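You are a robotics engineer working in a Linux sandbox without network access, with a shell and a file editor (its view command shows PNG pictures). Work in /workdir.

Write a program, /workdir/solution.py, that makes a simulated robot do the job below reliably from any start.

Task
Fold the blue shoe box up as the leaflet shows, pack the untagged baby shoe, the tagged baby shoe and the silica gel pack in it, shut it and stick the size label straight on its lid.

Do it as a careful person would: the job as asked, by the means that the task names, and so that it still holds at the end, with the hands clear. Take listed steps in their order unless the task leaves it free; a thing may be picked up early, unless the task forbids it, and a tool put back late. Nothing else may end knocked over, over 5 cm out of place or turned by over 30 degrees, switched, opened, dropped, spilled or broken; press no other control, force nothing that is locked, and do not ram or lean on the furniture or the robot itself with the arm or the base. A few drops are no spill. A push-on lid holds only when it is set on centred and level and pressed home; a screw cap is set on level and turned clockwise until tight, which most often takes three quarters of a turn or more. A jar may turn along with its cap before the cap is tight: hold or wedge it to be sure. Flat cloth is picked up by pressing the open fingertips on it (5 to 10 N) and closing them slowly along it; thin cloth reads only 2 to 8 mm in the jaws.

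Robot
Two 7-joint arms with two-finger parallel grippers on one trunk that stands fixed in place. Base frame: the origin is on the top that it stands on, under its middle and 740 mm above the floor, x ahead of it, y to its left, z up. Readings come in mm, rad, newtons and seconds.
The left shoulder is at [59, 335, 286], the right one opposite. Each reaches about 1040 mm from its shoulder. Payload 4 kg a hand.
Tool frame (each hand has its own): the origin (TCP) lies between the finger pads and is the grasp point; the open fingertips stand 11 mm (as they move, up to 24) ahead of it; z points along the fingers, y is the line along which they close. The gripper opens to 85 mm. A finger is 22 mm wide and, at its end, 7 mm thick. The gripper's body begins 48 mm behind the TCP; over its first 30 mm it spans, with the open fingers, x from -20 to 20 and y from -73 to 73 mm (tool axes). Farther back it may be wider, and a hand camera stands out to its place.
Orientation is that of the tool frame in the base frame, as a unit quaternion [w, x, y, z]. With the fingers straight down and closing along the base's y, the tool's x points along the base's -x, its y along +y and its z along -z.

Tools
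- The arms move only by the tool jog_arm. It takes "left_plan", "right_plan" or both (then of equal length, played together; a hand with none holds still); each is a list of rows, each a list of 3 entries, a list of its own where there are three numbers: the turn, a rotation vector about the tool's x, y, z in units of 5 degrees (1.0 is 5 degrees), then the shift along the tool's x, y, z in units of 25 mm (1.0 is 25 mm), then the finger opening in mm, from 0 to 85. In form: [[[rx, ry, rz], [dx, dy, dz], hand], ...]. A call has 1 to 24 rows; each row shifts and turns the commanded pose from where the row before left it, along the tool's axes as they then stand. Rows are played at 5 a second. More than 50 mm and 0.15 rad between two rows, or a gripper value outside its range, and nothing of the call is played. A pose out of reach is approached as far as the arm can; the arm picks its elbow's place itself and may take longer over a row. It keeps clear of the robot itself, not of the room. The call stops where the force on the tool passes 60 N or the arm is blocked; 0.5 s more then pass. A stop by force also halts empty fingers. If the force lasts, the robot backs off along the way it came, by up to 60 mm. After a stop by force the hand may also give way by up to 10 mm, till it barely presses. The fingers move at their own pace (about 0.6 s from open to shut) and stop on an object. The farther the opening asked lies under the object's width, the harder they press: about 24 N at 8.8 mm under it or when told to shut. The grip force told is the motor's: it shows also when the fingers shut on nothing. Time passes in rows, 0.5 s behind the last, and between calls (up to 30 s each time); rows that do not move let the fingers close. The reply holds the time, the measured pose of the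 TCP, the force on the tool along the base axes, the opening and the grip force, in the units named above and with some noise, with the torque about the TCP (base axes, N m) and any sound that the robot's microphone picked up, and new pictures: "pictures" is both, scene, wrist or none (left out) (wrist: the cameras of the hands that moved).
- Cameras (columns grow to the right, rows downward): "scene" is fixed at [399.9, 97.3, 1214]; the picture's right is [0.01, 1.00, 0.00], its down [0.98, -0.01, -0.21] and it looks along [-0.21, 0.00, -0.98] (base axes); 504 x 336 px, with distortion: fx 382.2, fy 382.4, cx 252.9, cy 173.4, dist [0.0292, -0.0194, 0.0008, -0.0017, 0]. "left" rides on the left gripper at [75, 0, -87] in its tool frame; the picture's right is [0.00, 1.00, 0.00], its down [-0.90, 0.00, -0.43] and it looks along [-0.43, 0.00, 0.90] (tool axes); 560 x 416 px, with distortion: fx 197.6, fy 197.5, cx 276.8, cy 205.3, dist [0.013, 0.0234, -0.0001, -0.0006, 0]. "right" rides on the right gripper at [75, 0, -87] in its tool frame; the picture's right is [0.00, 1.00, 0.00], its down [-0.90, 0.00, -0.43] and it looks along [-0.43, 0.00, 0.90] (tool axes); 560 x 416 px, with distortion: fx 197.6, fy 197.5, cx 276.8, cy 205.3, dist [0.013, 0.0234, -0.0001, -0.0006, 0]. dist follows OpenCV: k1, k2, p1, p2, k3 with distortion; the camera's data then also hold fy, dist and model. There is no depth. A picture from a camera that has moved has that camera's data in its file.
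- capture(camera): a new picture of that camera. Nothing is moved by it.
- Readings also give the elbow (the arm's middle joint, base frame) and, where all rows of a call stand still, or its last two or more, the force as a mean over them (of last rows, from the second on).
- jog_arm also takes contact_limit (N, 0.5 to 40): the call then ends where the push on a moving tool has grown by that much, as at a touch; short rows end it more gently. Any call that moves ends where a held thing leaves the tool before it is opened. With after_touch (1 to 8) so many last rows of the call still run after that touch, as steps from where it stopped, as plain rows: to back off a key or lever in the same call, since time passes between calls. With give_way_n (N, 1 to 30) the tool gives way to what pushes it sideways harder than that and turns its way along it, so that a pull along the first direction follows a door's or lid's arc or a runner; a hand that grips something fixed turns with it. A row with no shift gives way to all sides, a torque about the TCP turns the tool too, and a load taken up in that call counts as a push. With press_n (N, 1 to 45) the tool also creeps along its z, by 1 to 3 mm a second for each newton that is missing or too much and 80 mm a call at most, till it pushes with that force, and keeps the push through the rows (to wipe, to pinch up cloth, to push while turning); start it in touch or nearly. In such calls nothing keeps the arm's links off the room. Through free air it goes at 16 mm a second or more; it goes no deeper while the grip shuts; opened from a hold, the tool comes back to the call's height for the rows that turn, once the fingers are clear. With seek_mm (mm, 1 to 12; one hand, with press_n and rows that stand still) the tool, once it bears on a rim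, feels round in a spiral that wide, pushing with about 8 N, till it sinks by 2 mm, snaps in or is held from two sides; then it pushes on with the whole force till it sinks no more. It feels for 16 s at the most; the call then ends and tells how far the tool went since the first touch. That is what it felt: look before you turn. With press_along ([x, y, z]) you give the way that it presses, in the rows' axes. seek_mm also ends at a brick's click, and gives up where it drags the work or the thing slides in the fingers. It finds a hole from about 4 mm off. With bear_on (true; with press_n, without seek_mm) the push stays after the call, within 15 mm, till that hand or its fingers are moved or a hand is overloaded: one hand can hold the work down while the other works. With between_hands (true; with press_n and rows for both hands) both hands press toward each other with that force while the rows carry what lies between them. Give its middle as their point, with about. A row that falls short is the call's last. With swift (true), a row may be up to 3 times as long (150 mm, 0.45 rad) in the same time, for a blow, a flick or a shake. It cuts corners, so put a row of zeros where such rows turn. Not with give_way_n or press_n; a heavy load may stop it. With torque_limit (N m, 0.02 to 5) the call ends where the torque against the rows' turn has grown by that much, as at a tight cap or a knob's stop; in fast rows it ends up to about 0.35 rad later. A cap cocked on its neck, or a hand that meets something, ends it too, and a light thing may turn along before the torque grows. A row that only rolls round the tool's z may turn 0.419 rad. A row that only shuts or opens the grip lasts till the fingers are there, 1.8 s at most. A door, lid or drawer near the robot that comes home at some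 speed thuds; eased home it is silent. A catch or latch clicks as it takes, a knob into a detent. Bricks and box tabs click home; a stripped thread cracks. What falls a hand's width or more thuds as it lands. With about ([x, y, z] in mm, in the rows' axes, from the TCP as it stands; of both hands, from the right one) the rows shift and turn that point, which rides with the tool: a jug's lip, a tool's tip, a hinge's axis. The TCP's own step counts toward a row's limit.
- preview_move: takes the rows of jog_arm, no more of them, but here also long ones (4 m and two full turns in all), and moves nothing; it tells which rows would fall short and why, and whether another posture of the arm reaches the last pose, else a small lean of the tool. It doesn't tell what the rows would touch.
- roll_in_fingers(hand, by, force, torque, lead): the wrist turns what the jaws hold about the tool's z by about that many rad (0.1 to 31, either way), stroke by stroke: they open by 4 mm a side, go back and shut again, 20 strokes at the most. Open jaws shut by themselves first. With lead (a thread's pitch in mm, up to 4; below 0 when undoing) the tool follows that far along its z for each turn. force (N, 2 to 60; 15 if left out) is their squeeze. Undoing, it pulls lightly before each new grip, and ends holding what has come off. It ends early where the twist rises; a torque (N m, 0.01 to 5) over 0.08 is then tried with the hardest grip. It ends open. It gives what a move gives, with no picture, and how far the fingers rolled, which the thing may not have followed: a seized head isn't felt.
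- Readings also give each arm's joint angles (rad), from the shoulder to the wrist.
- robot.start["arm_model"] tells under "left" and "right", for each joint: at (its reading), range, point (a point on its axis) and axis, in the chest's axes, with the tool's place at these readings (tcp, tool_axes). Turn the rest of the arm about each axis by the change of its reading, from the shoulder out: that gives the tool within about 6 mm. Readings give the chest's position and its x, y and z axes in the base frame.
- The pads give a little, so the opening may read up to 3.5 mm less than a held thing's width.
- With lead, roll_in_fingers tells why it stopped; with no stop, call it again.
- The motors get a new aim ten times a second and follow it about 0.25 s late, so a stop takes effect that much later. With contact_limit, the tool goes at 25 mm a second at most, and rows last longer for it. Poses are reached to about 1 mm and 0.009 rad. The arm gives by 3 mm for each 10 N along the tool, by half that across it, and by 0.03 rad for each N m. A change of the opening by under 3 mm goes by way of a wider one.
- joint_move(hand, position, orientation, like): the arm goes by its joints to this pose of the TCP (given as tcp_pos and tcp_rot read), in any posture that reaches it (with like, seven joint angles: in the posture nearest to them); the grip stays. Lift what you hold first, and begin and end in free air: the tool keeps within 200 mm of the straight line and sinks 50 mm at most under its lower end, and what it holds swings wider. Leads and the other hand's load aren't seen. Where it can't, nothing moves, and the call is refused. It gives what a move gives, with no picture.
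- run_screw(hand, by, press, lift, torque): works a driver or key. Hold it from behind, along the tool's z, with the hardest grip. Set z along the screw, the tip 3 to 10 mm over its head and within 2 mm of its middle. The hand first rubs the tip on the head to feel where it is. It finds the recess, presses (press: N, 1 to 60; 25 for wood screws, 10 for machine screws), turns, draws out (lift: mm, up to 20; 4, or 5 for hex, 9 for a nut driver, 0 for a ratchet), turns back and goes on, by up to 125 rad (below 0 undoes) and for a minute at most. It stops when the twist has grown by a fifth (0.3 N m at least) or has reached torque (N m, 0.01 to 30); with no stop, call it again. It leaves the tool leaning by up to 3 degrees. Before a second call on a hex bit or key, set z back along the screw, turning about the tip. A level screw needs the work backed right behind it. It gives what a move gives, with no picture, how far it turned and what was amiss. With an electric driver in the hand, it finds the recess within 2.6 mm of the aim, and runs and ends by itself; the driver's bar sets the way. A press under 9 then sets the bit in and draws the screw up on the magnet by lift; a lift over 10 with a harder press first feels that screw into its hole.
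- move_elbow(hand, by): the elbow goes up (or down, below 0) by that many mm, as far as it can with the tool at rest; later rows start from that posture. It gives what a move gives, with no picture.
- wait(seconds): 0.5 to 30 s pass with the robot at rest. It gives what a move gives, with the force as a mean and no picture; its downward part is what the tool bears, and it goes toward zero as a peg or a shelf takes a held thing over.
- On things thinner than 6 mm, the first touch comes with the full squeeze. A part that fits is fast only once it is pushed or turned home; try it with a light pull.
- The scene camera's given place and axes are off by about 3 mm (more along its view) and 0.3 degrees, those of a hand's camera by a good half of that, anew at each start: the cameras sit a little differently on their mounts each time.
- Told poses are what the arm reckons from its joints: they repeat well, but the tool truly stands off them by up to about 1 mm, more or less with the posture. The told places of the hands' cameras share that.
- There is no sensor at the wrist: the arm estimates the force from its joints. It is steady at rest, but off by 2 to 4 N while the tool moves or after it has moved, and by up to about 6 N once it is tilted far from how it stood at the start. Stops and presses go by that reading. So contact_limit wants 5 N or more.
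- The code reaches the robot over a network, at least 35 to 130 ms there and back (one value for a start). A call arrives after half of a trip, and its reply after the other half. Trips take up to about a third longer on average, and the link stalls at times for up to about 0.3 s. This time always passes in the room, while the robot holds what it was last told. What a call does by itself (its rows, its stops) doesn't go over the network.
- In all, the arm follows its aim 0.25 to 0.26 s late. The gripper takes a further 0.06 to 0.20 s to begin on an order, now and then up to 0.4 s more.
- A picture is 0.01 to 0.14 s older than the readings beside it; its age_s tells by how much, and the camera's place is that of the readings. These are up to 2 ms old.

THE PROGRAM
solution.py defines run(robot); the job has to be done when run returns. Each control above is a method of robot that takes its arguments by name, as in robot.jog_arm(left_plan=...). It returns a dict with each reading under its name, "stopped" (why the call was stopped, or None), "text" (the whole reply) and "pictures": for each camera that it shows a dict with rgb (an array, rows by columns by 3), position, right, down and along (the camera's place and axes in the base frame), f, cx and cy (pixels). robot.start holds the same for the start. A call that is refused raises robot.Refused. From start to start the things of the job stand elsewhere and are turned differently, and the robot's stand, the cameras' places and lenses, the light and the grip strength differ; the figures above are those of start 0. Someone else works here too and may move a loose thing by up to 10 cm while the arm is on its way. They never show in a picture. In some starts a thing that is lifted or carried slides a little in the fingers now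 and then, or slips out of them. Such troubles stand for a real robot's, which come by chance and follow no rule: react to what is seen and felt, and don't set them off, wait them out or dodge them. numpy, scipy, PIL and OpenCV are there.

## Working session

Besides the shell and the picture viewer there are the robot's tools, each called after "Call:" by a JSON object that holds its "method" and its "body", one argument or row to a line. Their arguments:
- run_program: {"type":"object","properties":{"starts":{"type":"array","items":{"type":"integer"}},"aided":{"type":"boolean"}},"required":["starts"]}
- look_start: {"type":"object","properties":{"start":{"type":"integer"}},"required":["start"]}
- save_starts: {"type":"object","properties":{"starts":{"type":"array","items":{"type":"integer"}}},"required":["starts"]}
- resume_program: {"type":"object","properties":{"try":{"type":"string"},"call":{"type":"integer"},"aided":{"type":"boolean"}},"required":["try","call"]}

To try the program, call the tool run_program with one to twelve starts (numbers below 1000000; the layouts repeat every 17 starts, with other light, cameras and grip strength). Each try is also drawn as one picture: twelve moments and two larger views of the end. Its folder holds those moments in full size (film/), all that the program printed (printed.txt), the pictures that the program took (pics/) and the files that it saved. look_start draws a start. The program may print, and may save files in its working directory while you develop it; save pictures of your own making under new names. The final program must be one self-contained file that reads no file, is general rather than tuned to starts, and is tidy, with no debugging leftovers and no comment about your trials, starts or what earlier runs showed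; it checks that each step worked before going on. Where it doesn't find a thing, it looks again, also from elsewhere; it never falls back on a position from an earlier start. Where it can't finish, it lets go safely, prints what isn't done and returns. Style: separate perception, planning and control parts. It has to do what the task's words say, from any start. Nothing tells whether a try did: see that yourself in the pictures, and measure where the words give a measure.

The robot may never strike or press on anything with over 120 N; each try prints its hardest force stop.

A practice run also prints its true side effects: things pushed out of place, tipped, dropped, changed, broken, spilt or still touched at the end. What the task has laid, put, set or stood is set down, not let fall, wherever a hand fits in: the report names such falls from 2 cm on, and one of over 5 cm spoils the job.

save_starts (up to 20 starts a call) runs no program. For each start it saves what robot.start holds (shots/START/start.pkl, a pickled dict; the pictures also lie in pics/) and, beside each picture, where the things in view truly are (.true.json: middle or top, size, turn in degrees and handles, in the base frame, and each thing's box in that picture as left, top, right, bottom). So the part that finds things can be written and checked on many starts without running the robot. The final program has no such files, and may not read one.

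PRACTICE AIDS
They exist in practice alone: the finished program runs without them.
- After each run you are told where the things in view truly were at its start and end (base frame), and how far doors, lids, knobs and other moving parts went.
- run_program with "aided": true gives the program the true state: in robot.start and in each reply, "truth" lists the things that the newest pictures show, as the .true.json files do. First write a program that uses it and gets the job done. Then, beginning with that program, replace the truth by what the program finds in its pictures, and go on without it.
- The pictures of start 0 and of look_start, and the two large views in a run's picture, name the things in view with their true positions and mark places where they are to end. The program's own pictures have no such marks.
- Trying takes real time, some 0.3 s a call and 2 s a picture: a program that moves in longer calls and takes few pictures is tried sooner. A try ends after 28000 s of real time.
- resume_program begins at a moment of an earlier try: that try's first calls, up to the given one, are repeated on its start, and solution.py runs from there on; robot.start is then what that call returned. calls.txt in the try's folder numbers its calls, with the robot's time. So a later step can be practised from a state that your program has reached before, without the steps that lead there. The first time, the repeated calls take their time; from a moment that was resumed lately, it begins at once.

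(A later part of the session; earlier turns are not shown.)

```bash
cd /workdir && cat src/ylib.py src/y4.py src/y5.py src/y7.py
```

```text
import numpy as np, time, json, math
from scipy.spatial.transform import Rotation as Rot
np.set_printoptions(precision=1,suppress=True,linewidth=200)
def qR(q): return Rot.from_quat([q[1],q[2],q[3],q[0]]).as_matrix()
rx=lambda a:Rot.from_euler('x',a,degrees=True).as_matrix()
ry=lambda a:Rot.from_euler('y',a,degrees=True).as_matrix()
rz=lambda a:Rot.from_euler('z',a,degrees=True).as_matrix()
D=np.diag([-1.,1,-1])
V=lambda *a:np.array(a,float)
sin=lambda a:math.sin(math.radians(a)); cos=lambda a:math.cos(math.radians(a))
SH={'left':V(59,335,286),'right':V(59,-335,286)}
def down(az): return rz(az+180)@D
def lean(az,a): return Rot.from_rotvec(math.radians(a)*V(-sin(az),cos(az),0)).as_matrix()
def ahead(w): return 11.2+0.963*(math.sqrt(56.7**2-(w/2-5.5)**2)-43)
def wrap(a): return (a+180)%360-180
def split(R):
    z=-R[:,2]; ax=np.cross([0,0,1],z); n=np.linalg.norm(ax)
    t=ax/n*math.atan2(n,z[2]) if n>1e-9 else V(0,0,0)
    x=Rot.from_rotvec(-t).apply(R[:,0]); return t,math.degrees(math.atan2(x[1],x[0]))
def rho(h,p,R):
    w=p-309.5*R[:,2]-SH[h]; a=math.degrees(math.atan2(w[1],w[0])); return wrap(split(R)[1]-a),a
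def interp(h,p,R,p1,R1,step,n=1,ang=0.14):
    t0,_=split(R); t1,_=split(R1); r0,a0=rho(h,p,R); r1,a1=rho(h,p1,R1)
    y0=a0+r0; y1=a0+wrap(a1-a0)+r1
    if abs(wrap(y1-y0))<30: y1=y0+wrap(y1-y0)
    tot=np.linalg.norm(t1-t0+V(0,0,math.radians(y1-y0)))
    n=max(n,int(np.ceil(max(np.linalg.norm(p1-p)/step,tot*1.03/ang))))
    return [(p+(p1-p)*k,Rot.from_rotvec(t0+(t1-t0)*k).as_matrix()@down(y0+(y1-y0)*k)) for k in np.arange(1,n+1)/n]
class X:
    def __init__(s,robot):
        s.r=robot; s.st=robot.start; s.cmd={h:s.meas(h) for h in('left','right')}
        s.w={h:min(85,s.st[h+'_width']) if s.st[h+'_width']>2 and s.st[h+'_gripper_force']<5 else 0 for h in s.cmd}
        s.T={}; s.note(s.st); s.log=open('log.txt','w'); s.n=0; s.o=V(0,0,0); s.B=np.eye(3)
    def p(s,*a): print(*a,file=s.log,flush=True)
    def note(s,r):
        if r.get('truth'):
            for t in r['truth']: s.T[t['name'].replace('blue shoe box ','')]=dict(t)
            s.seen=[t['name'].replace('blue shoe box ','') for t in r['truth']]
    def meas(s,h): return np.array(s.st[h+'_tcp_pos'],float),qR(s.st[h+'_tcp_rot'])
    def F(s,h): return np.array(s.st[h+'_ft_force'])
    def frame(s,o=None,yaw=None):
        if o is None: t=s.T['blue shoe box']; o=t['centre']; yaw=t['yaw']
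        s.o=V(o[0],o[1],0); s.B=rz(yaw); s.yaw=yaw
    def wp(s,p,R,w=None,side=0,tip=True,step=45,n=1):
        "box-frame waypoint; side: which pad face (tool y sign) is the point; tip: at the fingertip's level"
        return dict(p=V(*p),R=R,w=w,side=side,tip=tip,step=step,n=n)
    def path(s,h,pts):
        out=[];p,R=s.cmd[h]; w=s.w[h]
        for k in pts:
            if k['w'] is not None: w=k['w']
            R1=s.B@k['R']; p1=s.o+s.B@k['p']-R1@V(0,k['side']*w/2,ahead(w) if k['tip'] else 0)
            out+=[(q,Q,w) for q,Q in interp(h,p,R,p1,R1,k['step'],k['n'])]; p,R=p1,R1
        return out
    def rows(s,h,path):
        out=[];p,R=s.cmd[h]
        for q,Q,w in path:
            out.append([list(map(float,Rot.from_matrix(R.T@Q).as_rotvec()/math.radians(5))),list(map(float,R.T@(q-p)/25)),float(w)]); p,R=q,Q; s.w[h]=w
        s.cmd[h]=(p,R); return out
    def go(s,plans,pic=None,quiet=False,soft=False,**kw):
        import re
        paths={h:s.path(h,v) for h,v in plans.items()}
        n=max(len(v) for v in paths.values())
        for h in plans: paths[h]=paths[h]+[paths[h][-1]]*(n-len(paths[h]))
        i=0; again=0
        while i<n:
            k={h+'_plan':s.rows(h,v[i:i+24]) for h,v in paths.items()}
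            if pic and i+24>=n: k['pictures']=pic
            s.st=s.r.jog_arm(**k,**kw); s.n+=1; s.note(s.st); s.clicks=getattr(s,'clicks',0)+s.st['text'].count('click')
            extra=[l for l in s.st['text'].split('\n') if not l.startswith(('left_','right_','chest','time_s','left joints','right joints','stops so far'))]
            if extra: s.p('   !',s.n,extra)
            if s.st['stopped'] or 'out of reach' in s.st['text']:
                idle={h:s.cmd[h] for h in s.cmd if h not in paths}
                for h in (s.cmd if s.st['stopped'] else plans): s.cmd[h]=s.meas(h)
                for h,c in idle.items():
                    if np.linalg.norm(c[0]-s.cmd[h][0])>2.5:
                        st=s.st; s.r.jog_arm(**{h+'_plan':s.rows(h,[(q,Q,s.w[h]) for q,Q in interp(h,*s.cmd[h],*c,8)])}); s.n+=1
                m=re.search(r'stopped in row (\d+).*held thing left',s.st['text'])
                if m and again<4:
                    again+=1; i+=max(0,int(m.group(1))-2)
                    br={h:[(q,Q,v[i][2]) for q,Q in interp(h,*s.cmd[h],*v[i][:2],45)] for h,v in paths.items()}; nb=max(map(len,br.values()))
                    paths={h:br[h]+br[h][-1:]*(nb-len(br[h]))+v[i+1:] for h,v in paths.items()}; n=n-i-1+nb; i=0; continue
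                if not kw and not soft: s.cap('scene'); raise RuntimeError('stop')
                break
            i+=24
        if not quiet: s.p(s.n,'t%.0f'%s.st['time_s'],*['%s err %s F %s w %.1f'%(h[0],s.B.T@(s.meas(h)[0]-s.cmd[h][0]),s.B.T@s.F(h),s.st[h+'_width']) for h in plans])
        if pic: s.angles()
        return s.st
    def wait(s,t): s.st=s.r.wait(seconds=t); s.n+=1
    def cap(s,c):
        r=s.r.capture(camera=c); s.n+=1; s.note(r); s.angles(); return r
    def angles(s):
        b=s.T.get('blue shoe box',{})
        ab=lambda k:''.join(w[0] for w in k.split())
        s.p('   ANG',s.n,' '.join('%s=%.0f'%(ab(k),s.T[k]['now']) for k in s.seen if 'now' in s.T[k] and 'shoe' not in k),'box' if 'blue shoe box' in s.seen else 'old',b.get('centre'),b.get('yaw'),b.get('tilt',''))
import pickle
_go=X.go
def go(s,*a,**k):
    try: return _go(s,*a,**k)
    finally: s.keep()
def keep(s):
    s.states=getattr(s,'states',{}); s.states[s.n]=dict(cmd={h:(p.tolist(),R.tolist()) for h,(p,R) in s.cmd.items()},w=dict(s.w),o=s.o.tolist(),yaw=s.yaw)
    json.dump(s.states,open('state.json','w'))
def restore(s,d,n):
    s.cmd={h:(np.array(p),np.array(R)) for h,(p,R) in d['cmd'].items()}; s.w=d['w']; s.frame(d['o'],d['yaw']); s.n=n
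X.go=go; X.keep=keep; X.restore=restore
def angles(s):
    b=s.T.get('blue shoe box',{}); ab=lambda k:''.join(w[0] for w in k.split())
    a={ab(k):s.T[k]['now'] for k in s.seen if 'now' in s.T[k] and 'shoe' not in k}
    for k in s.seen:
        if k.endswith('ear') and k.split()[1][0]+'w' not in a:
            ax=np.array(s.T[k]['axis'])@s.B; sg=(1 if k.split()[1]=='front' else -1)
            if k.startswith('left'): ax=-ax
            a[k.split()[1][0]+'w~']=math.degrees(math.atan2(ax[2]*sg,-ax[1]))%360
    s.p('   ANG',s.n,' '.join('%s=%.0f'%kv for kv in sorted(a.items())),'box' if 'blue shoe box' in s.seen else 'old',b.get('centre'),b.get('yaw'),b.get('tilt',''))
X.angles=angles
class Edge:
    "a flat panel: hinge point H, outward azimuth az, length L"
    def __init__(s,x,H,az,L,cam):
        s.x=x; s.H=V(*H,0); s.az=az; s.d=V(cos(az),sin(az),0); s.L=L; s.R0=down(cam); s.side=1 if s.R0[:,1]@s.d>0 else -1
    def P(s,d,z,l,w=55,**kw): return s.x.wp(s.H+s.d*d+V(0,0,z),lean(s.az,l)@s.R0,w,s.side,**kw)
    def C(s,d,z,w,l=0,**kw): return s.x.wp(s.H+s.d*d+V(0,0,z),lean(s.az,l)@s.R0,w,0,tip=False,**kw)
    def above(s): return [s.P(s.L+9,120,6),s.P(s.L+9,15,6)]
    def stage1(s,h,top=50,pre=(7.5,9.5)):
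        x=s.x; L=s.L
        x.go({h:[s.P(L+9,0.3,6,step=6),s.P(L-pre[0],0.3,6,step=5)]},quiet=1)
        ts=[t for t in (1.5,3.5,6,10,15,21,28,35,42,50,58,66,74) if t<=top]
        arc=[s.P((L-np.interp(t,[0,12,40,70],[pre[0],pre[1],pre[1],5]))*cos(t),(L-np.interp(t,[0,12,40,70],[pre[0],pre[1],pre[1],5]))*sin(t),6) for t in ts]
        x.go({h:arc[:6]})
        x.go({h:arc[6:]+[s.P((L+16)*cos(top-5),(L+16)*sin(top-5),10),s.P(L+9,45,20)]},pic='scene')
    def ramp(s):
        f=s.L/74.5
        return [s.P(s.L+1,6,20,step=20),s.P(s.L-11,7,20),s.P(43.5*f,25*f,20,step=12),s.P(23.5*f,38*f,15,step=15),s.P(9.5,42*f,5)]
def need(x,name,lo,hi=999):
    if name in x.seen and not lo<=x.T[name]['now']<=hi: raise RuntimeError(name)
SIDE={1:'right',-1:'left'}
def front(x,A,Bh,s):
    wp=x.wp; RA=lean(90+90*s,15)@down(180); e=Edge(x,(50*s,-66.5),-90,74.5,90-90*s)
    x.go({A:[wp((-15*s,15,150),RA,0),wp((-15*s,15,15),RA)],Bh:e.above()},quiet=1)
    x.go({A:[wp((-15*s,15,-7),RA,step=6)]},quiet=1)
    e.stage1(Bh)
    x.go({Bh:e.ramp()+[e.C(0,60,30,n=2),e.C(0,60,0,n=3)]},quiet=1)
    x.go({A:[wp((-15*s,15,40),RA),wp((-150*s,105,120),RA)]},quiet=1)
def drag(x,Bh,s,o,yaw):
    x.frame(o,yaw); x.go({Bh:[x.wp((50*s,-66.5,60),down(90-90*s),tip=False,step=25)]},pic='scene')
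def back(x,A,Bh,s):
    wp=x.wp; k=-s; RB=down(90-90*s); e=Edge(x,(105*k,107),90-90*k,63,90); RP=lean(-90,15)@RB
    x.go({Bh:[wp((50*s,-66.5,60),RB,25,tip=False,n=2),wp((50*s,-66.5,90),RB,25),wp((50*s,30,90),RP,0),wp((50*s,30,12),RP),wp((50*s,30,-7),RP,step=6)],A:e.above()},quiet=1)
    e.stage1(A)
    def at(t,l=None,dz=0,**kw):
        R=lean(-90,t-42 if l is None else l)@e.R0; c=V(105*k,66.5+45*cos(t)-42*sin(t),1.5+45*sin(t)+42*cos(t)+dz)-5.5*R[:,2]
        return wp(c,R,tip=False,**kw)
    x.go({A:e.ramp()+[e.C(0,49,20,n=2),at(0),at(0,w=0,n=3)]},pic='scene')
    x.go({A:[at(t) for t in (3,7,12,18,25,33,41,48)]},pic='scene'); need(x,'back wall',35)
    x.go({A:[at(t) for t in (56,64,72,80,87,92)]},pic='scene'); need(x,'back wall',80)
    x.go({A:[at(92,50,-8,step=4)]},pic='scene')
    x.go({A:[at(92,38,-17,n=4)]},pic='scene')
    x.go({A:[at(92,25,-28,n=4)]},pic='both'); need(x,'back wall',80)
    x.go({Bh:[wp((60*s,10,100),RP),wp((50*s,-100,100),RB)]},pic='scene')
def overfold(x,Bh,s):
    e=Edge(x,(50*s,-66.5),-90,74.5,90-90*s)
    over=lambda t,**k:e.P(60*cos(t)+1.5*sin(t),1.5+60*sin(t)-1.5*cos(t),0,**k)
    x.go({Bh:[e.P(70,90,10),e.P(70,40,10),e.P(25,40,10,step=15),e.P(-10,58,0,step=15)]+[over(t) for t in (110,120,130,136,142,148,154)]},pic='scene')
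    x.wait(12)
    x.go({Bh:[over(t) for t in (140,125,110)]+[e.P(15,58,0,n=2),e.P(15,100,0)]},pic='scene')
def ears(x,A,k):
    wp=x.wp; R0=down(-90); out=90-90*k
    R=lean(out,12)@R0
    c=lambda f,r=42,o=15:(k*(105+r*cos(f)+o*sin(f)),-67.5+r*sin(f)-o*cos(f))
    Rf=lambda f:lean(90,8*min(1,max(0,(f-60)/90)))@lean(out,25)@R0
    x.go({A:[wp((*c(0,42,28),120),Rf(0),0),wp((*c(0,42,28),14),Rf(0))]+[wp((*c(f),14),Rf(f)) for f in range(0,166,15)]+[wp((*c(170),14),Rf(170),n=5)]},pic='scene')
    x.go({A:[wp((*c(135),50),Rf(170)),wp((*c(120),95),Rf(170)),wp((k*200,0,110),R)]},pic='scene'); need(x,SIDE[k]+' front ear',65)
    c=lambda f,r=42,o=15:(k*(105+r*cos(f)+o*sin(f)),66.5-r*sin(f)+o*cos(f))
    Rf=lambda f:lean(-90,15*min(1,max(0,(f-30)/90)))@lean(out,35-15*min(1,max(0,(f-90)/60)))@R0
    x.go({A:[wp((k*200,40,60),Rf(0)),wp((k*200,92,30),Rf(0)),wp((k*150,90,25),Rf(0))]+[wp((*c(f),25),Rf(f)) for f in range(0,91,15)]},pic='scene')
    x.go({A:[wp((*c(f),25),Rf(f)) for f in range(105,166,15)]+[wp((*c(170),25),Rf(170),n=5)]},pic='both')
    x.go({A:[wp((*c(135),50),Rf(170)),wp((*c(120),95),Rf(170)),wp((k*220,0,130),R0)]},pic='both'); need(x,SIDE[k]+' back ear',65); x.p(x.T[SIDE[k]+' back ear']['now'])
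def raise_side(x,A,k):
    e=Edge(x,(186.5*k,20),90-90*k,79,-90); P=e.P
    x.go({A:e.above()})
    e.stage1(A,top=66,pre=(7.5,8))
    e=Edge(x,(186.5*k,0),90-90*k,79,-90); P=e.P
    x.go({A:[P(80,6,20,step=20),P(67,7,20),P(45,30,20,step=12),P(22,52,15,step=15),P(3,62,5)]},pic='scene')
    Q=lambda t,**kw:e.C(-78.5+75*cos(t)+7*cos(45+t/2),75*sin(t)+62,10,**kw)
    x.go({A:[Q(20,n=3)]+[Q(t) for t in range(30,91,10)]},pic='scene')
    x.wait(3)
    x.go({A:[e.C(-66,140,50,n=2),e.C(-46,190,50),e.C(74,170,50,25)]},pic='scene')
def roll(x,A,k):
    e=Edge(x,(0,0),90-90*k,0,-90); P=lambda a,z,l,w=50,**kw:e.P(a,z,l,w,**kw)
    x.go({A:[P(250,85,30),P(160,85,30,step=20)]},pic='scene')
    x.go({A:[P(130,75,30,step=10),P(112,58,28,step=10)]},pic='scene')
    x.go({A:[P(110,45,12,step=10),P(110,38,0,step=10)]},pic='scene')
    x.go({A:[P(110,38,0,w) for w in (43,36,29,22,15)]},pic='scene')
    x.go({A:[e.C(104.5,62,0,n=4)]},pic='both')
    x.go({A:[e.C(104.5,62,30,n=2),e.C(104.5,130,30)]},pic='both')
def front(x,A,Bh,s):
    wp=x.wp; RA=lean(90+90*s,15)@down(180); e=Edge(x,(45*s,-66.5),-90,74.5,90-90*s)
    x.go({A:[wp((-15*s,40,150),RA,0),wp((-15*s,40,15),RA)],Bh:e.above()},quiet=1)
    x.go({A:[wp((-15*s,40,-7),RA,step=6)]},quiet=1)
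    e.stage1(Bh)
    e=Edge(x,(80*s,-66.5),-90,74.5,90-90*s)
    over=lambda t,**k:e.P(60*cos(t)+1.5*sin(t),1.5+60*sin(t)-1.5*cos(t),0,**k)
    x.go({Bh:[e.P(83,45,20)]+e.ramp()+[e.P(-10,58,0,step=15)]+[over(t) for t in (110,120,130,136,142,148,154)]},pic='scene')
    x.wait(10)
    x.go({Bh:[over(t) for t in (140,125,110,95)]+[e.C(0,64,40,n=2)]},pic='scene')
    x.go({Bh:[e.C(0,64,0,n=3)]})
    x.go({A:[wp((-15*s,40,60),RA),wp((-150*s,105,130),RA)]},quiet=1)
def drag(x,Bh,s,o,yaw):
    x.frame(o,yaw); x.go({Bh:[x.wp((80*s,-66.5,64),down(90-90*s),tip=False,step=25)]},pic='scene')
def back(x,A,Bh,s):
    wp=x.wp; k=-s; RB=down(90-90*s); e=Edge(x,(105*k,107),90-90*k,63,90); RP=lean(-90,15)@RB
    x.go({Bh:[wp((80*s,-66.5,64),RB,25,tip=False,n=2),wp((80*s,-66.5,95),RB,25),wp((50*s,40,95),RP,0),wp((50*s,40,12),RP),wp((50*s,40,-7),RP,step=6)],A:e.above()},pic='scene')
    e.stage1(A)
    def at(t,l=None,dz=0,**kw):
        R=lean(-90,t-50 if l is None else l)@e.R0; c=V(105*k,66.5+54*cos(t)-44*sin(t),1.5+54*sin(t)+44*cos(t)+dz)-5.5*R[:,2]
        return wp(c,R,tip=False,**kw)
    x.go({A:e.ramp()+[e.C(0,52,20,n=2),at(0),at(0,w=0,n=3)]},pic='scene')
    x.go({A:[at(t) for t in (3,7,12,18,25,33,41,48)]},pic='scene'); need(x,'back wall',35)
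    x.go({A:[at(t) for t in (56,64,72,80,87,92)]},pic='scene'); need(x,'back wall',80)
    x.go({A:[at(92,None,-11,step=4)]},pic='scene')
    x.go({Bh:[wp((60*s,20,100),RP),wp((170*s,-60,130),RB)]},pic='scene')
def earpose(x,k,t,e,a=36,b=6,l=50,w=None,dz=0,**kw):
    Rw=lean(-90,t); Re=lean(90-90*k,90-e)
    R=Rw@Re@lean(90,l)@down(90); p=V(105*k,66.5,1.5+dz)+Rw@(Re@V(0,b,a))
    return x.wp(p-R[:,2]*ahead(0),R,w,tip=False,**kw)
def back(x,A,Bh,s):
    wp=x.wp; k=-s; RB=down(90-90*s); e=Edge(x,(105*k,97),90-90*k,63,90); RP=lean(-90,15)@down(-90)
    x.go({Bh:[wp((80*s,-66.5,64),RB,25,tip=False,n=2),wp((80*s,-66.5,95),RB,25),wp((50*s,28,95),RP,0),wp((50*s,28,12),RP),wp((50*s,28,-7),RP,step=6)],A:e.above()},pic='scene')
    e.stage1(A)
    at=lambda *a,**kw:earpose(x,k,*a,**kw)
    x.go({A:e.ramp()+[e.C(0,56,20,n=2),at(0,90),at(0,90,w=0,n=3)]},pic='scene')
    x.go({A:[at(t,90) for t in (3,7,12,18,25,33,41,48)]},pic='scene'); need(x,'back wall',35)
    x.go({A:[at(t,e) for t,e in ((55,85),(62,78),(68,71),(74,64),(79,58),(84,55),(88,55))]},pic='scene'); need(x,'back wall',75)
    x.go({A:[at(88,55,dz=-10,step=4)]},pic='scene')
    x.go({Bh:[wp((50*s,28,10),RP,step=6),wp((60*s,20,100),RP),wp((170*s,-60,130),RP)]},pic='scene')
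def back_ear(x,A,k):
    out=90-90*k; R0=down(-90); W=lambda u,v,z,lo,lf,**kw:x.wp((k*u,v,z),lean(-90,lf)@lean(out,lo)@R0,0,**kw)
    x.go({A:[W(200,0,110,30,0),W(195,45,40,47,0),W(195,92,24,47,0),W(158,90,22,47,0)]+[W(*p) for p in[(157,70,22,47,0),(155,50,22,47,0),(148,32,22,45,8),(132,20,24,35,14),(112,16,28,25,18),(90,20,32,20,22),(74,32,36,15,24),(66,44,38,15,25)]]+[W(65,47,38,15,25,n=5)]},pic='scene')
    x.go({A:[W(80,15,45,15,22),W(90,0,95,15,15),W(170,-70,120,20,0)]},pic='scene')
def front_ear(x,A,k):
    wp=x.wp; R0=down(-90); out=90-90*k
    c=lambda f,r=42,o=15:(k*(105+r*cos(f)+o*sin(f)),-67.5+r*sin(f)-o*cos(f))
    Rf=lambda f:lean(90,8*min(1,max(0,(f-60)/90)))@lean(out,25)@R0
    x.go({A:[wp((*c(0,42,32),110),Rf(0),0),wp((*c(0,42,32),14),Rf(0))]+[wp((*c(f),14),Rf(f)) for f in range(0,166,15)]+[wp((*c(165),14),Rf(170),n=4)]},pic='scene')
    x.go({A:[wp((*c(135),50),Rf(170)),wp((*c(120),95),Rf(170)),wp((k*200,0,110),lean(out,12)@R0)]},pic='scene')
def raise_side(x,A,k):
    e=Edge(x,(186.5*k,20),90-90*k,79,-90); P=e.P
    x.go({A:e.above()})
    e.stage1(A,top=58,pre=(7.5,8))
    e=Edge(x,(186.5*k,-5),90-90*k,79,-90); P=e.P
    x.go({A:[P(80,6,20,step=20),P(67,7,20),P(45,30,20,step=12),P(22,52,15,step=15),P(3,62,5)]},pic='scene')
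    Q=lambda t,**kw:e.C(-78.5+75*cos(t)+7*cos(45+t/2),75*sin(t)+62,10,**kw)
    x.go({A:[Q(20,n=3)]+[Q(t) for t in range(30,91,10)]},pic='scene')
    x.go({A:[e.C(-66,140,40,n=2),e.C(-30,130,60),e.C(0,120,60),e.C(10,175,60),e.C(70,170,0,15)]},pic='scene')
def roll(x,A,k):
    e=Edge(x,(0,-5),90-90*k,0,-90)
    I=lambda u,z,l,w,**kw:x.wp((k*u,-5,z),lean(e.az,l)@e.R0,w,-e.side,**kw)
    x.go({A:[I(235,95,15,0),I(175,95,15,0,step=20),I(135,105,15,0,step=15),I(105,110,12,0,step=15)]},pic='scene')
    x.go({A:[I(84,104,8,0,step=12),I(70,92,0,0,step=12),I(66,82,-8,0,n=3)]},pic='scene')
    x.go({A:[I(66,82,-8,w) for w in range(6,73,6)]+[I(66,80,0,72),I(66,78,8,72)]},pic='both')
    x.go({A:[I(*p) for p in[(66,72,8,66),(66,66,8,60),(67,60,6,54),(69,54,4,48),(72,48,2,42),(76,43,0,36)]]},pic='both')
    x.go({A:[I(*p) for p in[(80,39,0,30),(85,36,0,25),(90,34,0,20),(95,33,0,15)]]},pic='both')
    x.go({A:[e.C(104.5,57,0,n=4)]},pic='both')
    x.go({A:[e.C(104.5,57,30,n=3),e.C(104.5,130,30)]},pic='both')
def latch(x,A,k):
    e=Edge(x,(0,-5),90-90*k,0,-90); heard=0
    for w in (8.7,8.0,9.2,7.5):
        for z,ww in ((33,14),(33,w),(20,w),(9,w),(30,w)):
            x.go({A:[e.C(104.5,z,ww,n=3)]},pic='scene' if z==9 else None); heard+=x.st['text'].count('click')
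        if heard: return
    raise RuntimeError('no click')
def roll(x,A,k):
    e=Edge(x,(0,-5),90-90*k,0,-90)
    I=lambda u,z,l,w,**kw:x.wp((k*u,-5,z),lean(e.az,l)@e.R0,w,-e.side,**kw)
    x.go({A:[I(235,95,15,0),I(175,95,15,0,step=20),I(135,105,15,0,step=15),I(105,110,12,0,step=15)]})
    x.go({A:[I(84,104,8,0,step=12),I(70,92,0,0,step=12),I(66,82,-8,0,n=3)]},pic='scene')
    x.go({A:[I(66,82,-8,w) for w in range(6,73,6)]+[I(66,80,0,72),I(66,78,8,72)]},pic='scene')
    x.go({A:[I(*p) for p in[(66,72,8,66),(66,66,8,60),(67,60,6,54),(69,54,4,48),(72,48,2,42),(76,43,0,36)]]},pic='scene')
    x.go({A:[I(*p) for p in[(80,39,0,30),(85,36,0,25),(90,34,0,20),(95,33,0,15)]]},pic='scene')
```

```bash
cd /workdir && cat src/z1.py src/z2.py src/z3.py
```

```text
def slide(x,pts,o,yaw,step=20):
    o0,y0=x.o.copy(),x.yaw; n=max(2,int(max(np.linalg.norm(V(*o,0)-o0)/step,abs(yaw-y0)/5))+1); P={h:[] for h in pts}
    for f in np.arange(1,n+1)/n:
        f=f*f*(3-2*f)*.5+f*.5; B=rz(y0+(yaw-y0)*f); c=o0+(V(*o,0)-o0)*f
        for h in pts:
            p,R=x.cmd[h]; P[h].append(x.wp(rz(-yaw)@(c+B@rz(-y0)@(p-o0)-V(*o,0)),rz(-yaw)@B@rz(-y0)@R,tip=False))
    x.frame(o,yaw); x.go(P,pic='scene')
def back(x,A,Bh,s):
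    wp=x.wp; k=-s; RB=down(90-90*s); e=Edge(x,(105*k,97),90-90*k,63,90); RP=lean(-90,15)@down(-90)
    x.go({Bh:[wp((80*s,-66.5,64),RB,25,tip=False,n=2),wp((80*s,-66.5,95),RB,25),wp((50*s,28,95),RP,0),wp((50*s,28,12),RP),wp((50*s,28,-3),RP,step=6)],A:e.above()})
    e.stage1(A)
    at=lambda *a,**kw:earpose(x,k,*a,**kw)
    x.go({A:e.ramp()+[e.C(0,56,20,n=2),at(0,90),at(0,90,w=0,n=3)]})
    x.go({A:[at(t,90) for t in (3,7,12,18,25,33,41,48)]})
    x.go({A:[at(t,e) for t,e in ((55,85),(62,78),(68,71),(74,64),(79,58),(85,55),(90,55))]},pic='scene'); need(x,'back wall',75)
    x.go({A:[at(90,55,dz=-10,step=4)]})
    x.go({Bh:[wp((50*s,28,10),RP,step=6),wp((60*s,20,100),RP),wp((170*s,-60,130),RP)]},pic='scene')
def backoff(x,h,d,w=None,**kw):
    p,R=x.cmd[h]; return x.wp(x.B.T@(p-R[:,2]*d-x.o),x.B.T@R,w,tip=False,**kw)
def back_ear2(x,A,k):
    out=90-90*k; R0=down(-90); W=lambda u,v,z,lo,lf,**kw:x.wp((k*u,v,z),lean(-90,lf)@lean(out,lo)@R0,0,**kw)
    x.go({A:[W(190,5,110,15,20),W(170,38,26,15,20)]+[W(*p) for p in[(150,30,24,15,20),(132,20,24,15,20),(112,16,28,15,20),(90,20,32,15,22),(74,32,36,15,24),(66,44,38,15,25)]]+[W(65,47,38,15,25,n=5)]},pic='scene')
    x.go({A:[W(80,15,45,15,22),W(90,0,95,15,15),W(170,-70,120,20,0)]},quiet=1)
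def fold(x):
    A='right'; B='left'; s=1; wp=x.wp; Z=down(-90)
    x.frame((276,90),88); front(x,A,B,s); drag(x,B,s,(420,60),90); back(x,A,B,s)
    back_ear(x,B,s); front_ear(x,B,s); raise_side(x,B,s); roll(x,B,s); latch(x,B,s)
    x.go({B:[wp((104.5,-5,40),Z,14,tip=False,n=2),wp((104.5,0,58),Z,14,tip=False,n=2),wp((104.5,0,58),Z,0,tip=False,n=3)]})
    at=lambda *a,**kw:earpose(x,-1,*a,**kw)
    x.go({A:[at(88,55,dz=3,step=4),at(88,75,dz=3),at(88,100,dz=3),at(88,80,dz=3),at(88,60,dz=3),at(88,55,dz=3,w=24,n=3)]},pic='scene')
    x.go({A:[backoff(x,A,110),wp((-200,-20,130),lean(180,15)@Z,0)]},pic='scene')
    slide(x,{B:0,A:0},(325,60),90)
    x.go({B:[wp((104.5,0,55),Z,0,tip=False,n=2)]})
    back_ear2(x,A,-1); front_ear(x,A,-1); raise_side(x,A,-1); roll(x,A,-1); latch(x,A,-1)
    x.go({A:[wp((-104.5,-5,34),Z,14,tip=False,n=2),wp((-104.5,-5,60),Z,14,tip=False,n=2),wp((-104.5,-5,60),Z,30,tip=False,n=2),wp((-104.5,-5,130),Z),wp((-200,-60,200),Z,85)]},pic='scene')
    x.go({B:[wp((104.5,0,58),Z,30,tip=False,n=3),wp((104.5,0,120),Z),wp((250,-100,250),Z,85)]},pic='both')
def pack(x):
    wp=x.wp; x.cap('scene'); b=x.T['blue shoe box']; BX=(b['centre'],b['yaw'])
    def world(h,p,az,w): x.frame((0,0),0); x.go({h:[wp(p,down(az),w)]},quiet=1)
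    def shoe(h,name,toe,v,cam,via):
        t=x.T[name]; wall=(-1 if v>0 else 1)*(1 if toe==180 else -1); R=down(cam)
        x.frame(t['centre'],t['yaw']); p=(16*wall,-30)
        x.go({h:[wp((*p,300 if via else 150),R,22),wp((*p,80),R,22),wp((*p,32),R,22,step=10),wp((*p,32),R,0,n=4),wp((*p,300 if via else 140),R,step=25)]})
        x.frame(*BX); Q=rz(toe-90); q=V(-20,v,0)+Q@V(*p,0)
        x.go({h:[wp((-260,-40,300),rz(-45)@Q@R)]*via+[wp(q+V(0,0,140),Q@R),wp(q+V(0,0,36),Q@R,step=12)]},pic='scene')
        x.go({h:[wp(q+V(0,0,36),Q@R,18,n=3),wp(q+V(0,0,140),Q@R,step=20)]},pic='both'); t=x.T[name]; x.p(name,x.B.T@(V(*t['centre'])-x.o),t['yaw'],t['tilt'])
    shoe('right','untagged baby shoe',180,22,90,0); world('right',(480,-560,330),-20,85)
    world('left',(420,-100,330),-100,22)
    shoe('left','tagged baby shoe',180,-33,90,1)
    h='left'; t=x.T['silica gel pack']; x.frame(*BX); x.go({h:[wp((-260,-40,200),down(-90),60)]},quiet=1)
    x.frame(t['centre'],t['yaw']); R=down(180)
    x.go({h:[wp((0,0,150),R,50),wp((0,0,9),R,50,step=20),wp((0,0,9),R,24,n=4),wp((0,0,150),R)]})
    x.frame(*BX); R=down(0)
    x.go({h:[wp((-200,-20,150),down(-90)),wp((72,-2,130),R),wp((72,-2,13),R,step=12)]},pic='scene')
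    x.go({h:[wp((72,-2,13),R,38,n=3),wp((72,-2,140),R,step=15),wp((250,-100,250),down(-90),85)]},pic='both'); t=x.T['silica gel pack']; x.p('gel',x.B.T@(V(*t['centre'])-x.o),t['yaw'],t['tilt'])
class Lid:
    def __init__(s,x,b=86): s.x=x; s.H=V(0,66.5+75.5*cos(b),1.5+75.5*sin(b)); s.t0=b-90
    def flap(s,k,t,f,w=None,d=0,**kw):
        Rl=lean(-90,t); Rf=Rl@lean(-90,f); R=Rf@lean(90-90*k,45)@down(90-90*k)
        return s.x.wp(s.H+Rl@V(0,0,129)+Rf@V(60*k,0,36)-R[:,2]*(ahead(0)+d),R,w,tip=False,**kw)
    def wing(s,k,t,e,w=None,d=0,**kw):
        Rl=lean(-90,t); Rw=Rl@rz(-k*e); R=Rw@lean(90-90*k,25)@down(90-90*k)
        return s.x.wp(s.H+Rl@V(97*k,0,0)+Rw@V(46*k,0,80)-R[:,2]*(ahead(0)+d),R,w,tip=False,**kw)
    def vee(s,t,f,cam,w=None,l=None,d=0,a=42,u=0,**kw):
        "rear fingertip on the lid, a from the crease"
        R=lean(-90,t+f/2-90 if l is None else l)@down(cam); side=1 if R[1,1]>0 else -1
        return s.x.wp(s.H+lean(-90,t)@V(u,1.5,129-a)-R[:,2]*d,R,2*a*cos(f/2)+3*sin(f/2) if w is None else w,side,**kw)
def shut(x,var=0):
    wp=x.wp; x.cap('scene'); b=x.T['blue shoe box']; x.frame(b['centre'],b['yaw']); L=Lid(x); t0=L.t0; A='right'; B='left'
    x.go({A:[wp((-260,-60,330),down(180),50),L.flap(-1,t0,0,50,90),L.flap(-1,t0,0,50,step=20),L.flap(-1,t0,0,0,n=4)]},pic='scene')
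    x.go({A:[L.flap(-1,t0,f) for f in list(range(8,105,8))]},pic='scene')
    x.go({A:[L.flap(-1,t0,f) for f in (92,80,68,56)]+[L.flap(-1,t0,54,30,n=3),L.flap(-1,t0,54,30,80)]},pic='scene')
    both=lambda f:{A:f(-1),B:f(1)}
    x.go(both(lambda k:[wp((230*k,20,300),lean(90-90*k,22)@down(90-90*k),40),L.wing(k,t0,0,40,70)]),quiet=1)
    x.go(both(lambda k:[L.wing(k,t0,0,40,step=20),L.wing(k,t0,0,0,n=4)]),pic='scene')
    x.go(both(lambda k:[L.wing(k,t0,e) for e in list(range(7,98,7))+[97]]),pic='scene')
    x.go(both(lambda k:[L.wing(k,t,np.interp(t,[30,47],[97,92])) for t in (3,10,17,24,30,36,41,45)]),pic='both')
    x.go({B:[L.wing(1,45,92,20,n=3),L.wing(1,45,92,20,70)]},pic='scene')
    x.go({B:[wp((170,-80,290),lean(-90,30)@down(-20),85),L.vee(46,52,0,85,d=70,u=35),L.vee(46,52,0,85,d=1,u=35,step=15)]},pic='scene')
    x.go({A:[L.wing(-1,45,92,20,n=3),L.wing(-1,45,92,20,70),wp((-230,-130,220),lean(-90,40)@down(-90),85)]},pic='both')
    x.go({B:[L.vee(46,f,0,u=35) for f in (52,59,66,74,82,90,98,106,112,112)]},pic='both')
    x.go({B:[L.vee(t,112,0,u=35) for t in (52,57,61,65,68)]},pic='both')
    x.go({B:[L.vee(70,112,0,76,28,u=35,n=2),L.vee(73,112,0,85,24,u=35,n=2)]+[L.vee(t,112,0,85,18,u=35) for t in (77,81,85,88,90,92)]},pic='both')
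    x.go({B:[L.vee(90,112,0,85,18,d=60,u=35),wp((250,-100,250),down(-90),85)]},pic='both')
    x.wait(5); x.cap('scene')
def label(x,u,F0,l0=55,dp=13):
    wp=x.wp; h='left'; x.frame((327,458),124); e=Edge(x,(0,-46),-90,0,180)
    U=lambda u,d,z,l,w,**kw:wp((u,-46-d,z),lean(-90,l)@e.R0,w,-e.side,**kw)
    def rep(s): t=x.T['size label']; x.p(s,t['centre'],t['yaw'],t['tilt'],t['foot_top_z'],x.T.get('label feeder',{}).get('centre'))
    x.go({h:[U(u,30,150,l0,24),U(u,20,85,l0,24),U(u,-dp+2,82,l0,24,step=10)]},quiet=1)
    x.go({h:[U(u,-dp+2,82,l0,w) for w in (18,12,6,0,0,0)]},quiet=1)
    x.go({h:[U(u,-dp-4,92,l0,0,step=4)]}); z=92; free=0; out=[]
    while z<150 and x.st['time_s']<70:
        x.wait(1); f=-x.F(h)[2]; out.append('%.0f:%.0f/%.1f'%(x.st['time_s'],z,f))
        if f<F0-1.5:
            z+=min(6,(F0-f)/2); x.go({h:[U(u,-dp-4-min(12,(z-92)*.6),z,l0,0,step=3)]},quiet=1)
    x.p(*out)
    x.go({h:[U(u,-20,170,50,0)]},pic='wrist'); rep('free')
    x.frame((276,90),88); U0=U; U=lambda d,z,w=0,l=l0,**kw:U0(20+u,d,z,l,w,**kw)
    x.go({h:[U(-dp,130,l=45),U(-dp,85)]},pic='both'); rep('over')
    for a in (44,36,26,14,5):
        x.go({h:[U(-92+79*cos(a),3+79*sin(a),step=4)]},pic='wrist'); rep(a)
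    R=lean(150,25)@down(150+180); g='right'
    x.go({g:[wp((-20,40,100),R,0),wp((10+u/2,25,20),R),wp((10+u/2,25,0),R,step=6)]},pic='both'); rep('press')
    x.go({h:[U(-dp,14,6,n=3)]},pic='wrist'); rep('open')
    for d in (-8,-3,2,8,20):
        x.go({h:[U(d,14,6,step=2)]},pic='wrist'); rep(d)
        if np.linalg.norm(x.F(h))>6: x.wait(6); x.p(x.F(h))
    x.go({h:[U(60,60,8,step=15)],g:[wp((10,25,60),R,step=15)]},pic='both'); rep('free')
def front(x,A,Bh,s):
    wp=x.wp; RA=lean(90+90*s,15)@lean(90,6)@down(-90); e=Edge(x,(45*s,-66.5),-90,74.5,90-90*s)
    x.go({A:[wp((-22*s,20,150),RA,0),wp((-22*s,20,15),RA)],Bh:e.above()},quiet=1)
    x.go({A:[wp((-22*s,20,-5),RA,step=6)]})
    e.stage1(Bh)
    e=Edge(x,(80*s,-66.5),-90,74.5,90-90*s)
    over=lambda t,**k:e.P(60*cos(t)+1.5*sin(t),1.5+60*sin(t)-1.5*cos(t),0,**k)
    x.go({Bh:[e.P(83,45,20)]+e.ramp()+[e.P(-10,58,0,step=15)]+[over(t) for t in (110,120,130,136,142,148,154)]},pic='scene')
    x.wait(12)
    x.go({Bh:[over(t) for t in (140,125,110,95)]+[e.C(0,64,40,n=2)]},pic='scene')
    x.go({Bh:[e.C(0,64,0,n=3)]})
    x.go({A:[wp((-22*s,20,60),RA),wp((-150*s,105,130),RA)]},quiet=1)
def latch(x,A,k):
    e=Edge(x,(0,-5),90-90*k,0,-90); c=x.clicks
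    for w in (8.7,8.0,9.2,7.5):
        for z,ww in ((33,14),(33,w),(20,w),(9,w),(30,w)):
            x.go({A:[e.C(104.5,z,ww,n=3)]},pic='scene' if z==9 else None,soft=True)
        if x.clicks>c: return
    raise RuntimeError('no click')

def front_ear(x,A,k):
    wp=x.wp; R0=down(-90); out=90-90*k
    c=lambda f,r=42,o=15:(k*(105+r*cos(f)+o*sin(f)),-67.5+r*sin(f)-o*cos(f))
    Rf=lambda f:lean(90,8*min(1,max(0,(f-60)/90)))@lean(out,25)@R0
    x.go({A:[wp((*c(0,42,32),110),Rf(0),0),wp((*c(0,42,32),16),Rf(0))]+[wp((*c(f),16),Rf(f)) for f in range(0,151,15)]+[wp((*c(162),15),Rf(170),n=4)]},pic='scene')
    x.go({A:[wp((*c(f),15),Rf(f)) for f in (145,130,115,100,85,70)]+[wp((*c(70,42,25),95),Rf(70)),wp((k*200,0,110),lean(out,12)@R0)]},pic='scene')
def back(x,A,Bh,s):
    wp=x.wp; k=-s; RB=down(90-90*s); e=Edge(x,(105*k,97),90-90*k,63,90); RP=lean(-90,15)@down(-90); T=x.T_back
    x.go({Bh:[wp((80*s,-66.5,64),RB,25,tip=False,n=2),wp((80*s,-66.5,95),RB,25),wp((50*s,28,95),RP,0),wp((50*s,28,12),RP),wp((50*s,28,-3),RP,step=6)],A:e.above()})
    e.stage1(A)
    at=lambda *a,**kw:earpose(x,k,*a,**kw)
    x.go({A:e.ramp()+[e.C(0,56,20,n=2),at(0,90),at(0,90,w=0,n=3)]})
    x.go({A:[at(t,90) for t in (3,7,12,18,25,33,41,48)]})
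    x.go({A:[at(t,e) for t,e in ((55,85),(62,78),(68,71),(74,64),(79,58),(85,55),(T,55))]},pic='scene'); need(x,'back wall',75)
    x.go({A:[at(T,55,dz=-9,step=4)]})
    x.go({Bh:[wp((50*s,28,10),RP,step=6),wp((60*s,20,100),RP),wp((170*s,-60,130),RP)]},pic='scene')
def roll(x,A,k):
    e=Edge(x,(0,-5),90-90*k,0,-90)
    I=lambda u,z,l,w,**kw:x.wp((k*u,-5,z),lean(e.az,l)@e.R0,w,-e.side,**kw)
    x.go({A:[I(235,95,15,0),I(175,95,15,0,step=20),I(135,105,15,0,step=15),I(105,110,12,0,step=15)]},quiet=1)
    x.go({A:[I(84,104,8,0,step=12),I(70,92,0,0,step=12),I(66,82,-8,0,n=3)]},quiet=1)
    x.go({A:[I(66,82,-8,w) for w in range(6,73,6)]+[I(66,80,0,72),I(66,78,8,72)]},pic='scene')
    if x.early: P=[(66,78,12,62),(66,77,12,53),(66,76,12,45),(66,72,10,44),(66,66,8,44),(67,60,6,43),(69,54,4,41),(72,48,2,38),(76,43,0,34)]
    else: P=[(66,72,8,66),(66,66,8,60),(67,60,6,54),(69,54,4,48),(72,48,2,42),(76,43,0,36)]
    x.go({A:[I(*p) for p in P[:-3]]},pic='scene',soft=True)
    x.go({A:[I(*p) for p in P[-3:]]},pic='scene',soft=True)
    x.go({A:[I(*p) for p in[(80,39,0,30),(85,36,0,25),(90,34,0,20),(95,33,0,15)]]},pic='scene',soft=True)

def stage1(s,h,top=50,pre=None):
    x=s.x; L=s.L
    for attempt in range(3):
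        want=8+2.5*attempt; d=L-7
        x.go({h:[s.P(L+9,-.7,6,step=6),s.P(d,-.7,6,step=5)]},quiet=1)
        for i in range(4):
            p,R=x.meas(h); edge=d+(x.B.T@(p-x.cmd[h][0]))@s.d; f=(x.B.T@x.F(h))@s.d; x.p('  edge %.1f d %.1f f %.1f fz %.1f'%(edge,d,f,x.F(h)[2]))
            gap=want/1.55-(edge-d)
            if gap<.8: break
            d-=gap+.5; x.go({h:[s.P(d,-.7,6,step=5)]},quiet=1)
        pre=edge-d; off=edge-L
        r=lambda t:L-np.interp(t,[0,12,40,70],[pre,pre+1.5,pre+1.5,5])
        arc=[s.P(off+r(t)*cos(t),r(t)*sin(t),6) for t in (1.5,3.5,6,10,15,21,28,35,42,50,58) if t<=top]
        x.go({h:arc[:6]})
        if np.linalg.norm(x.meas(h)[0]-x.cmd[h][0])>2.5: break
        x.go({h:[s.P(L+9,25,6)]},pic='scene')
    else: raise RuntimeError('edge')
    x.go({h:arc[6:]+[s.P((L+16)*cos(top-5),(L+16)*sin(top-5),10),s.P(L+9,45,20)]},quiet=1)
Edge.stage1=stage1
def front_ear(x,A,k):
    R=down(90-90*k); side=-1 if R[1,1]>0 else 1
    O=lambda u,v,w,z=46,**kw:x.wp((k*u,v,z),R,w,side,**kw)
    x.go({A:[O(140,-196,56,120),O(136,-196,56),O(138,-125,56,step=25),O(134,-82,58,step=15),O(108,-82,58,step=12),O(106,-68.5,45,n=2),O(72,-68.5,45,step=12),O(72,-68.5,30),O(72,-68.5,16,n=4)]},pic='scene')
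    x.go({A:[O(72,-68.5,30),O(72,-68.5,45,n=2),O(104,-68.5,45,step=12),O(130,-78,54,step=12),O(134,-78,54,120)]},pic='scene')
def plunge(x,A,k,top=14):
    e=Edge(x,(0,-5),90-90*k,0,-90); C=lambda z,w,**kw:e.C(109.8-w/2,z,w,**kw); c=x.clicks
    x.go({A:[C(z,w) for z,w in ((58,33),(50,32),(43,31),(37,30))]},pic='scene',soft=True)
    x.go({A:[C(z,w) for z,w in ((32,30),(27,29),(22,28),(top+2,27))]},pic='scene',soft=True)
    x.go({A:[C(top+2,w,n=2) for w in (23.5,20,16.5)]},pic='scene',soft=True)
    x.go({A:[C(top,w,n=2) for w in (13,)]+[e.C(104.5,top-3,9,n=3)]},pic='scene',soft=True)
    x.go({A:[e.C(104.5,33,9,n=3)]},pic='scene',soft=True)
    for w in (8.7,8.0,9.2,7.5):
        x.go({A:[e.C(104.5,33,14,n=3),e.C(104.5,20,13,n=2),e.C(104.5,14,w,n=2),e.C(104.5,9,w,n=2)]},pic='scene',soft=True)
        x.go({A:[e.C(104.5,33,w,n=3)]},pic='scene',soft=True)
        if x.clicks>c: return
    raise RuntimeError('no click')
_roll=roll; _latch=latch
def roll(x,A,k):
    if not x.plunge: return _roll(x,A,k)
    e=Edge(x,(0,-5),90-90*k,0,-90)
    I=lambda u,z,l,w,**kw:x.wp((k*u,-5,z),lean(e.az,l)@e.R0,w,-e.side,**kw)
    x.go({A:[I(235,95,15,0),I(175,95,15,0,step=20),I(135,105,15,0,step=15),I(105,110,12,0,step=15),I(84,104,8,0,step=12),I(70,92,0,0,step=12),I(66,82,-8,0,n=3)]},quiet=1)
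    x.go({A:[I(66,82,-8,w) for w in range(6,73,6)]+[I(66,80,0,72),I(66,78,8,72)]},quiet=1)
    x.go({A:[I(*p) for p in [(66,78,12,62),(66,77,12,53),(66,76,12,45),(66,72,10,44),(66,66,8,44),(67,60,6,43),(69,54,4,41),(72,48,2,38),(76,43,0,34)]]},pic='scene',soft=True)
def latch(x,A,k): return plunge(x,A,k) if x.plunge else _latch(x,A,k)
def front_ear(x,A,k):
    wp=x.wp; R0=down(-90); out=90-90*k; x.frame()
    c=lambda f,r=42,o=15:(k*(105+r*cos(f)+o*sin(f)),-67.5+r*sin(f)-o*cos(f))
    Rf=lambda f:lean(90,8*min(1,max(0,(f-60)/90)))@lean(out,25)@R0
    x.go({A:[wp((*c(-40,50,30),110),Rf(0),0),wp((*c(-40,50,30),16),Rf(0))]+[wp((*c(f),16),Rf(f)) for f in list(range(-30,121,15))+[105,90,75,60]]+[wp((*c(60,42,28),100),Rf(60))]},pic='scene')
    R=down(90-90*k); side=-1 if R[1,1]>0 else 1
    O=lambda u,v,w,z=46,**kw:x.wp((k*u,v,z),R,w,side,**kw)
    x.go({A:[O(165,-84,58,110),O(165,-84,58),O(108,-84,58,step=12),O(106,-68.5,45,n=2),O(72,-68.5,45,step=12),O(72,-68.5,30),O(72,-68.5,16,n=4)]},pic='scene')
    x.go({A:[O(72,-68.5,30),O(72,-68.5,45,n=2),O(104,-68.5,45,step=12),O(130,-78,54,step=12),O(134,-78,54,120)]},pic='scene'); need(x,SIDE[k]+' front ear',70); x.frame()
_raise=raise_side
def raise_side(x,A,k): _raise(x,A,k); need(x,SIDE[k]+' outer wall',35); x.frame()
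roll=_roll
def latch(x,A,k):
    e=Edge(x,(0,-5),90-90*k,0,-90); C=lambda z,w,**kw:e.C(min(104.5,109.8-w/2),z,w,**kw); c=x.clicks
    for z in (15,11,19,9):
        x.go({A:[C(36,14.5,n=3),C(z,14.5,step=8)]},pic='scene',soft=True)
        x.go({A:[C(z,w,n=2) for w in (11,7.5,4,0,0)]},pic='scene',soft=True)
        x.go({A:[C(34,0,n=3)]},soft=True,quiet=1)
        if x.clicks>c: break
    else: raise RuntimeError('no click')
    x.go({A:[C(34,14,n=3),C(34,10.5,n=2),C(10,10.5,step=8)]},pic='scene',soft=True)
    x.go({A:[C(34,10.5,n=3)]},pic='scene',soft=True)
```

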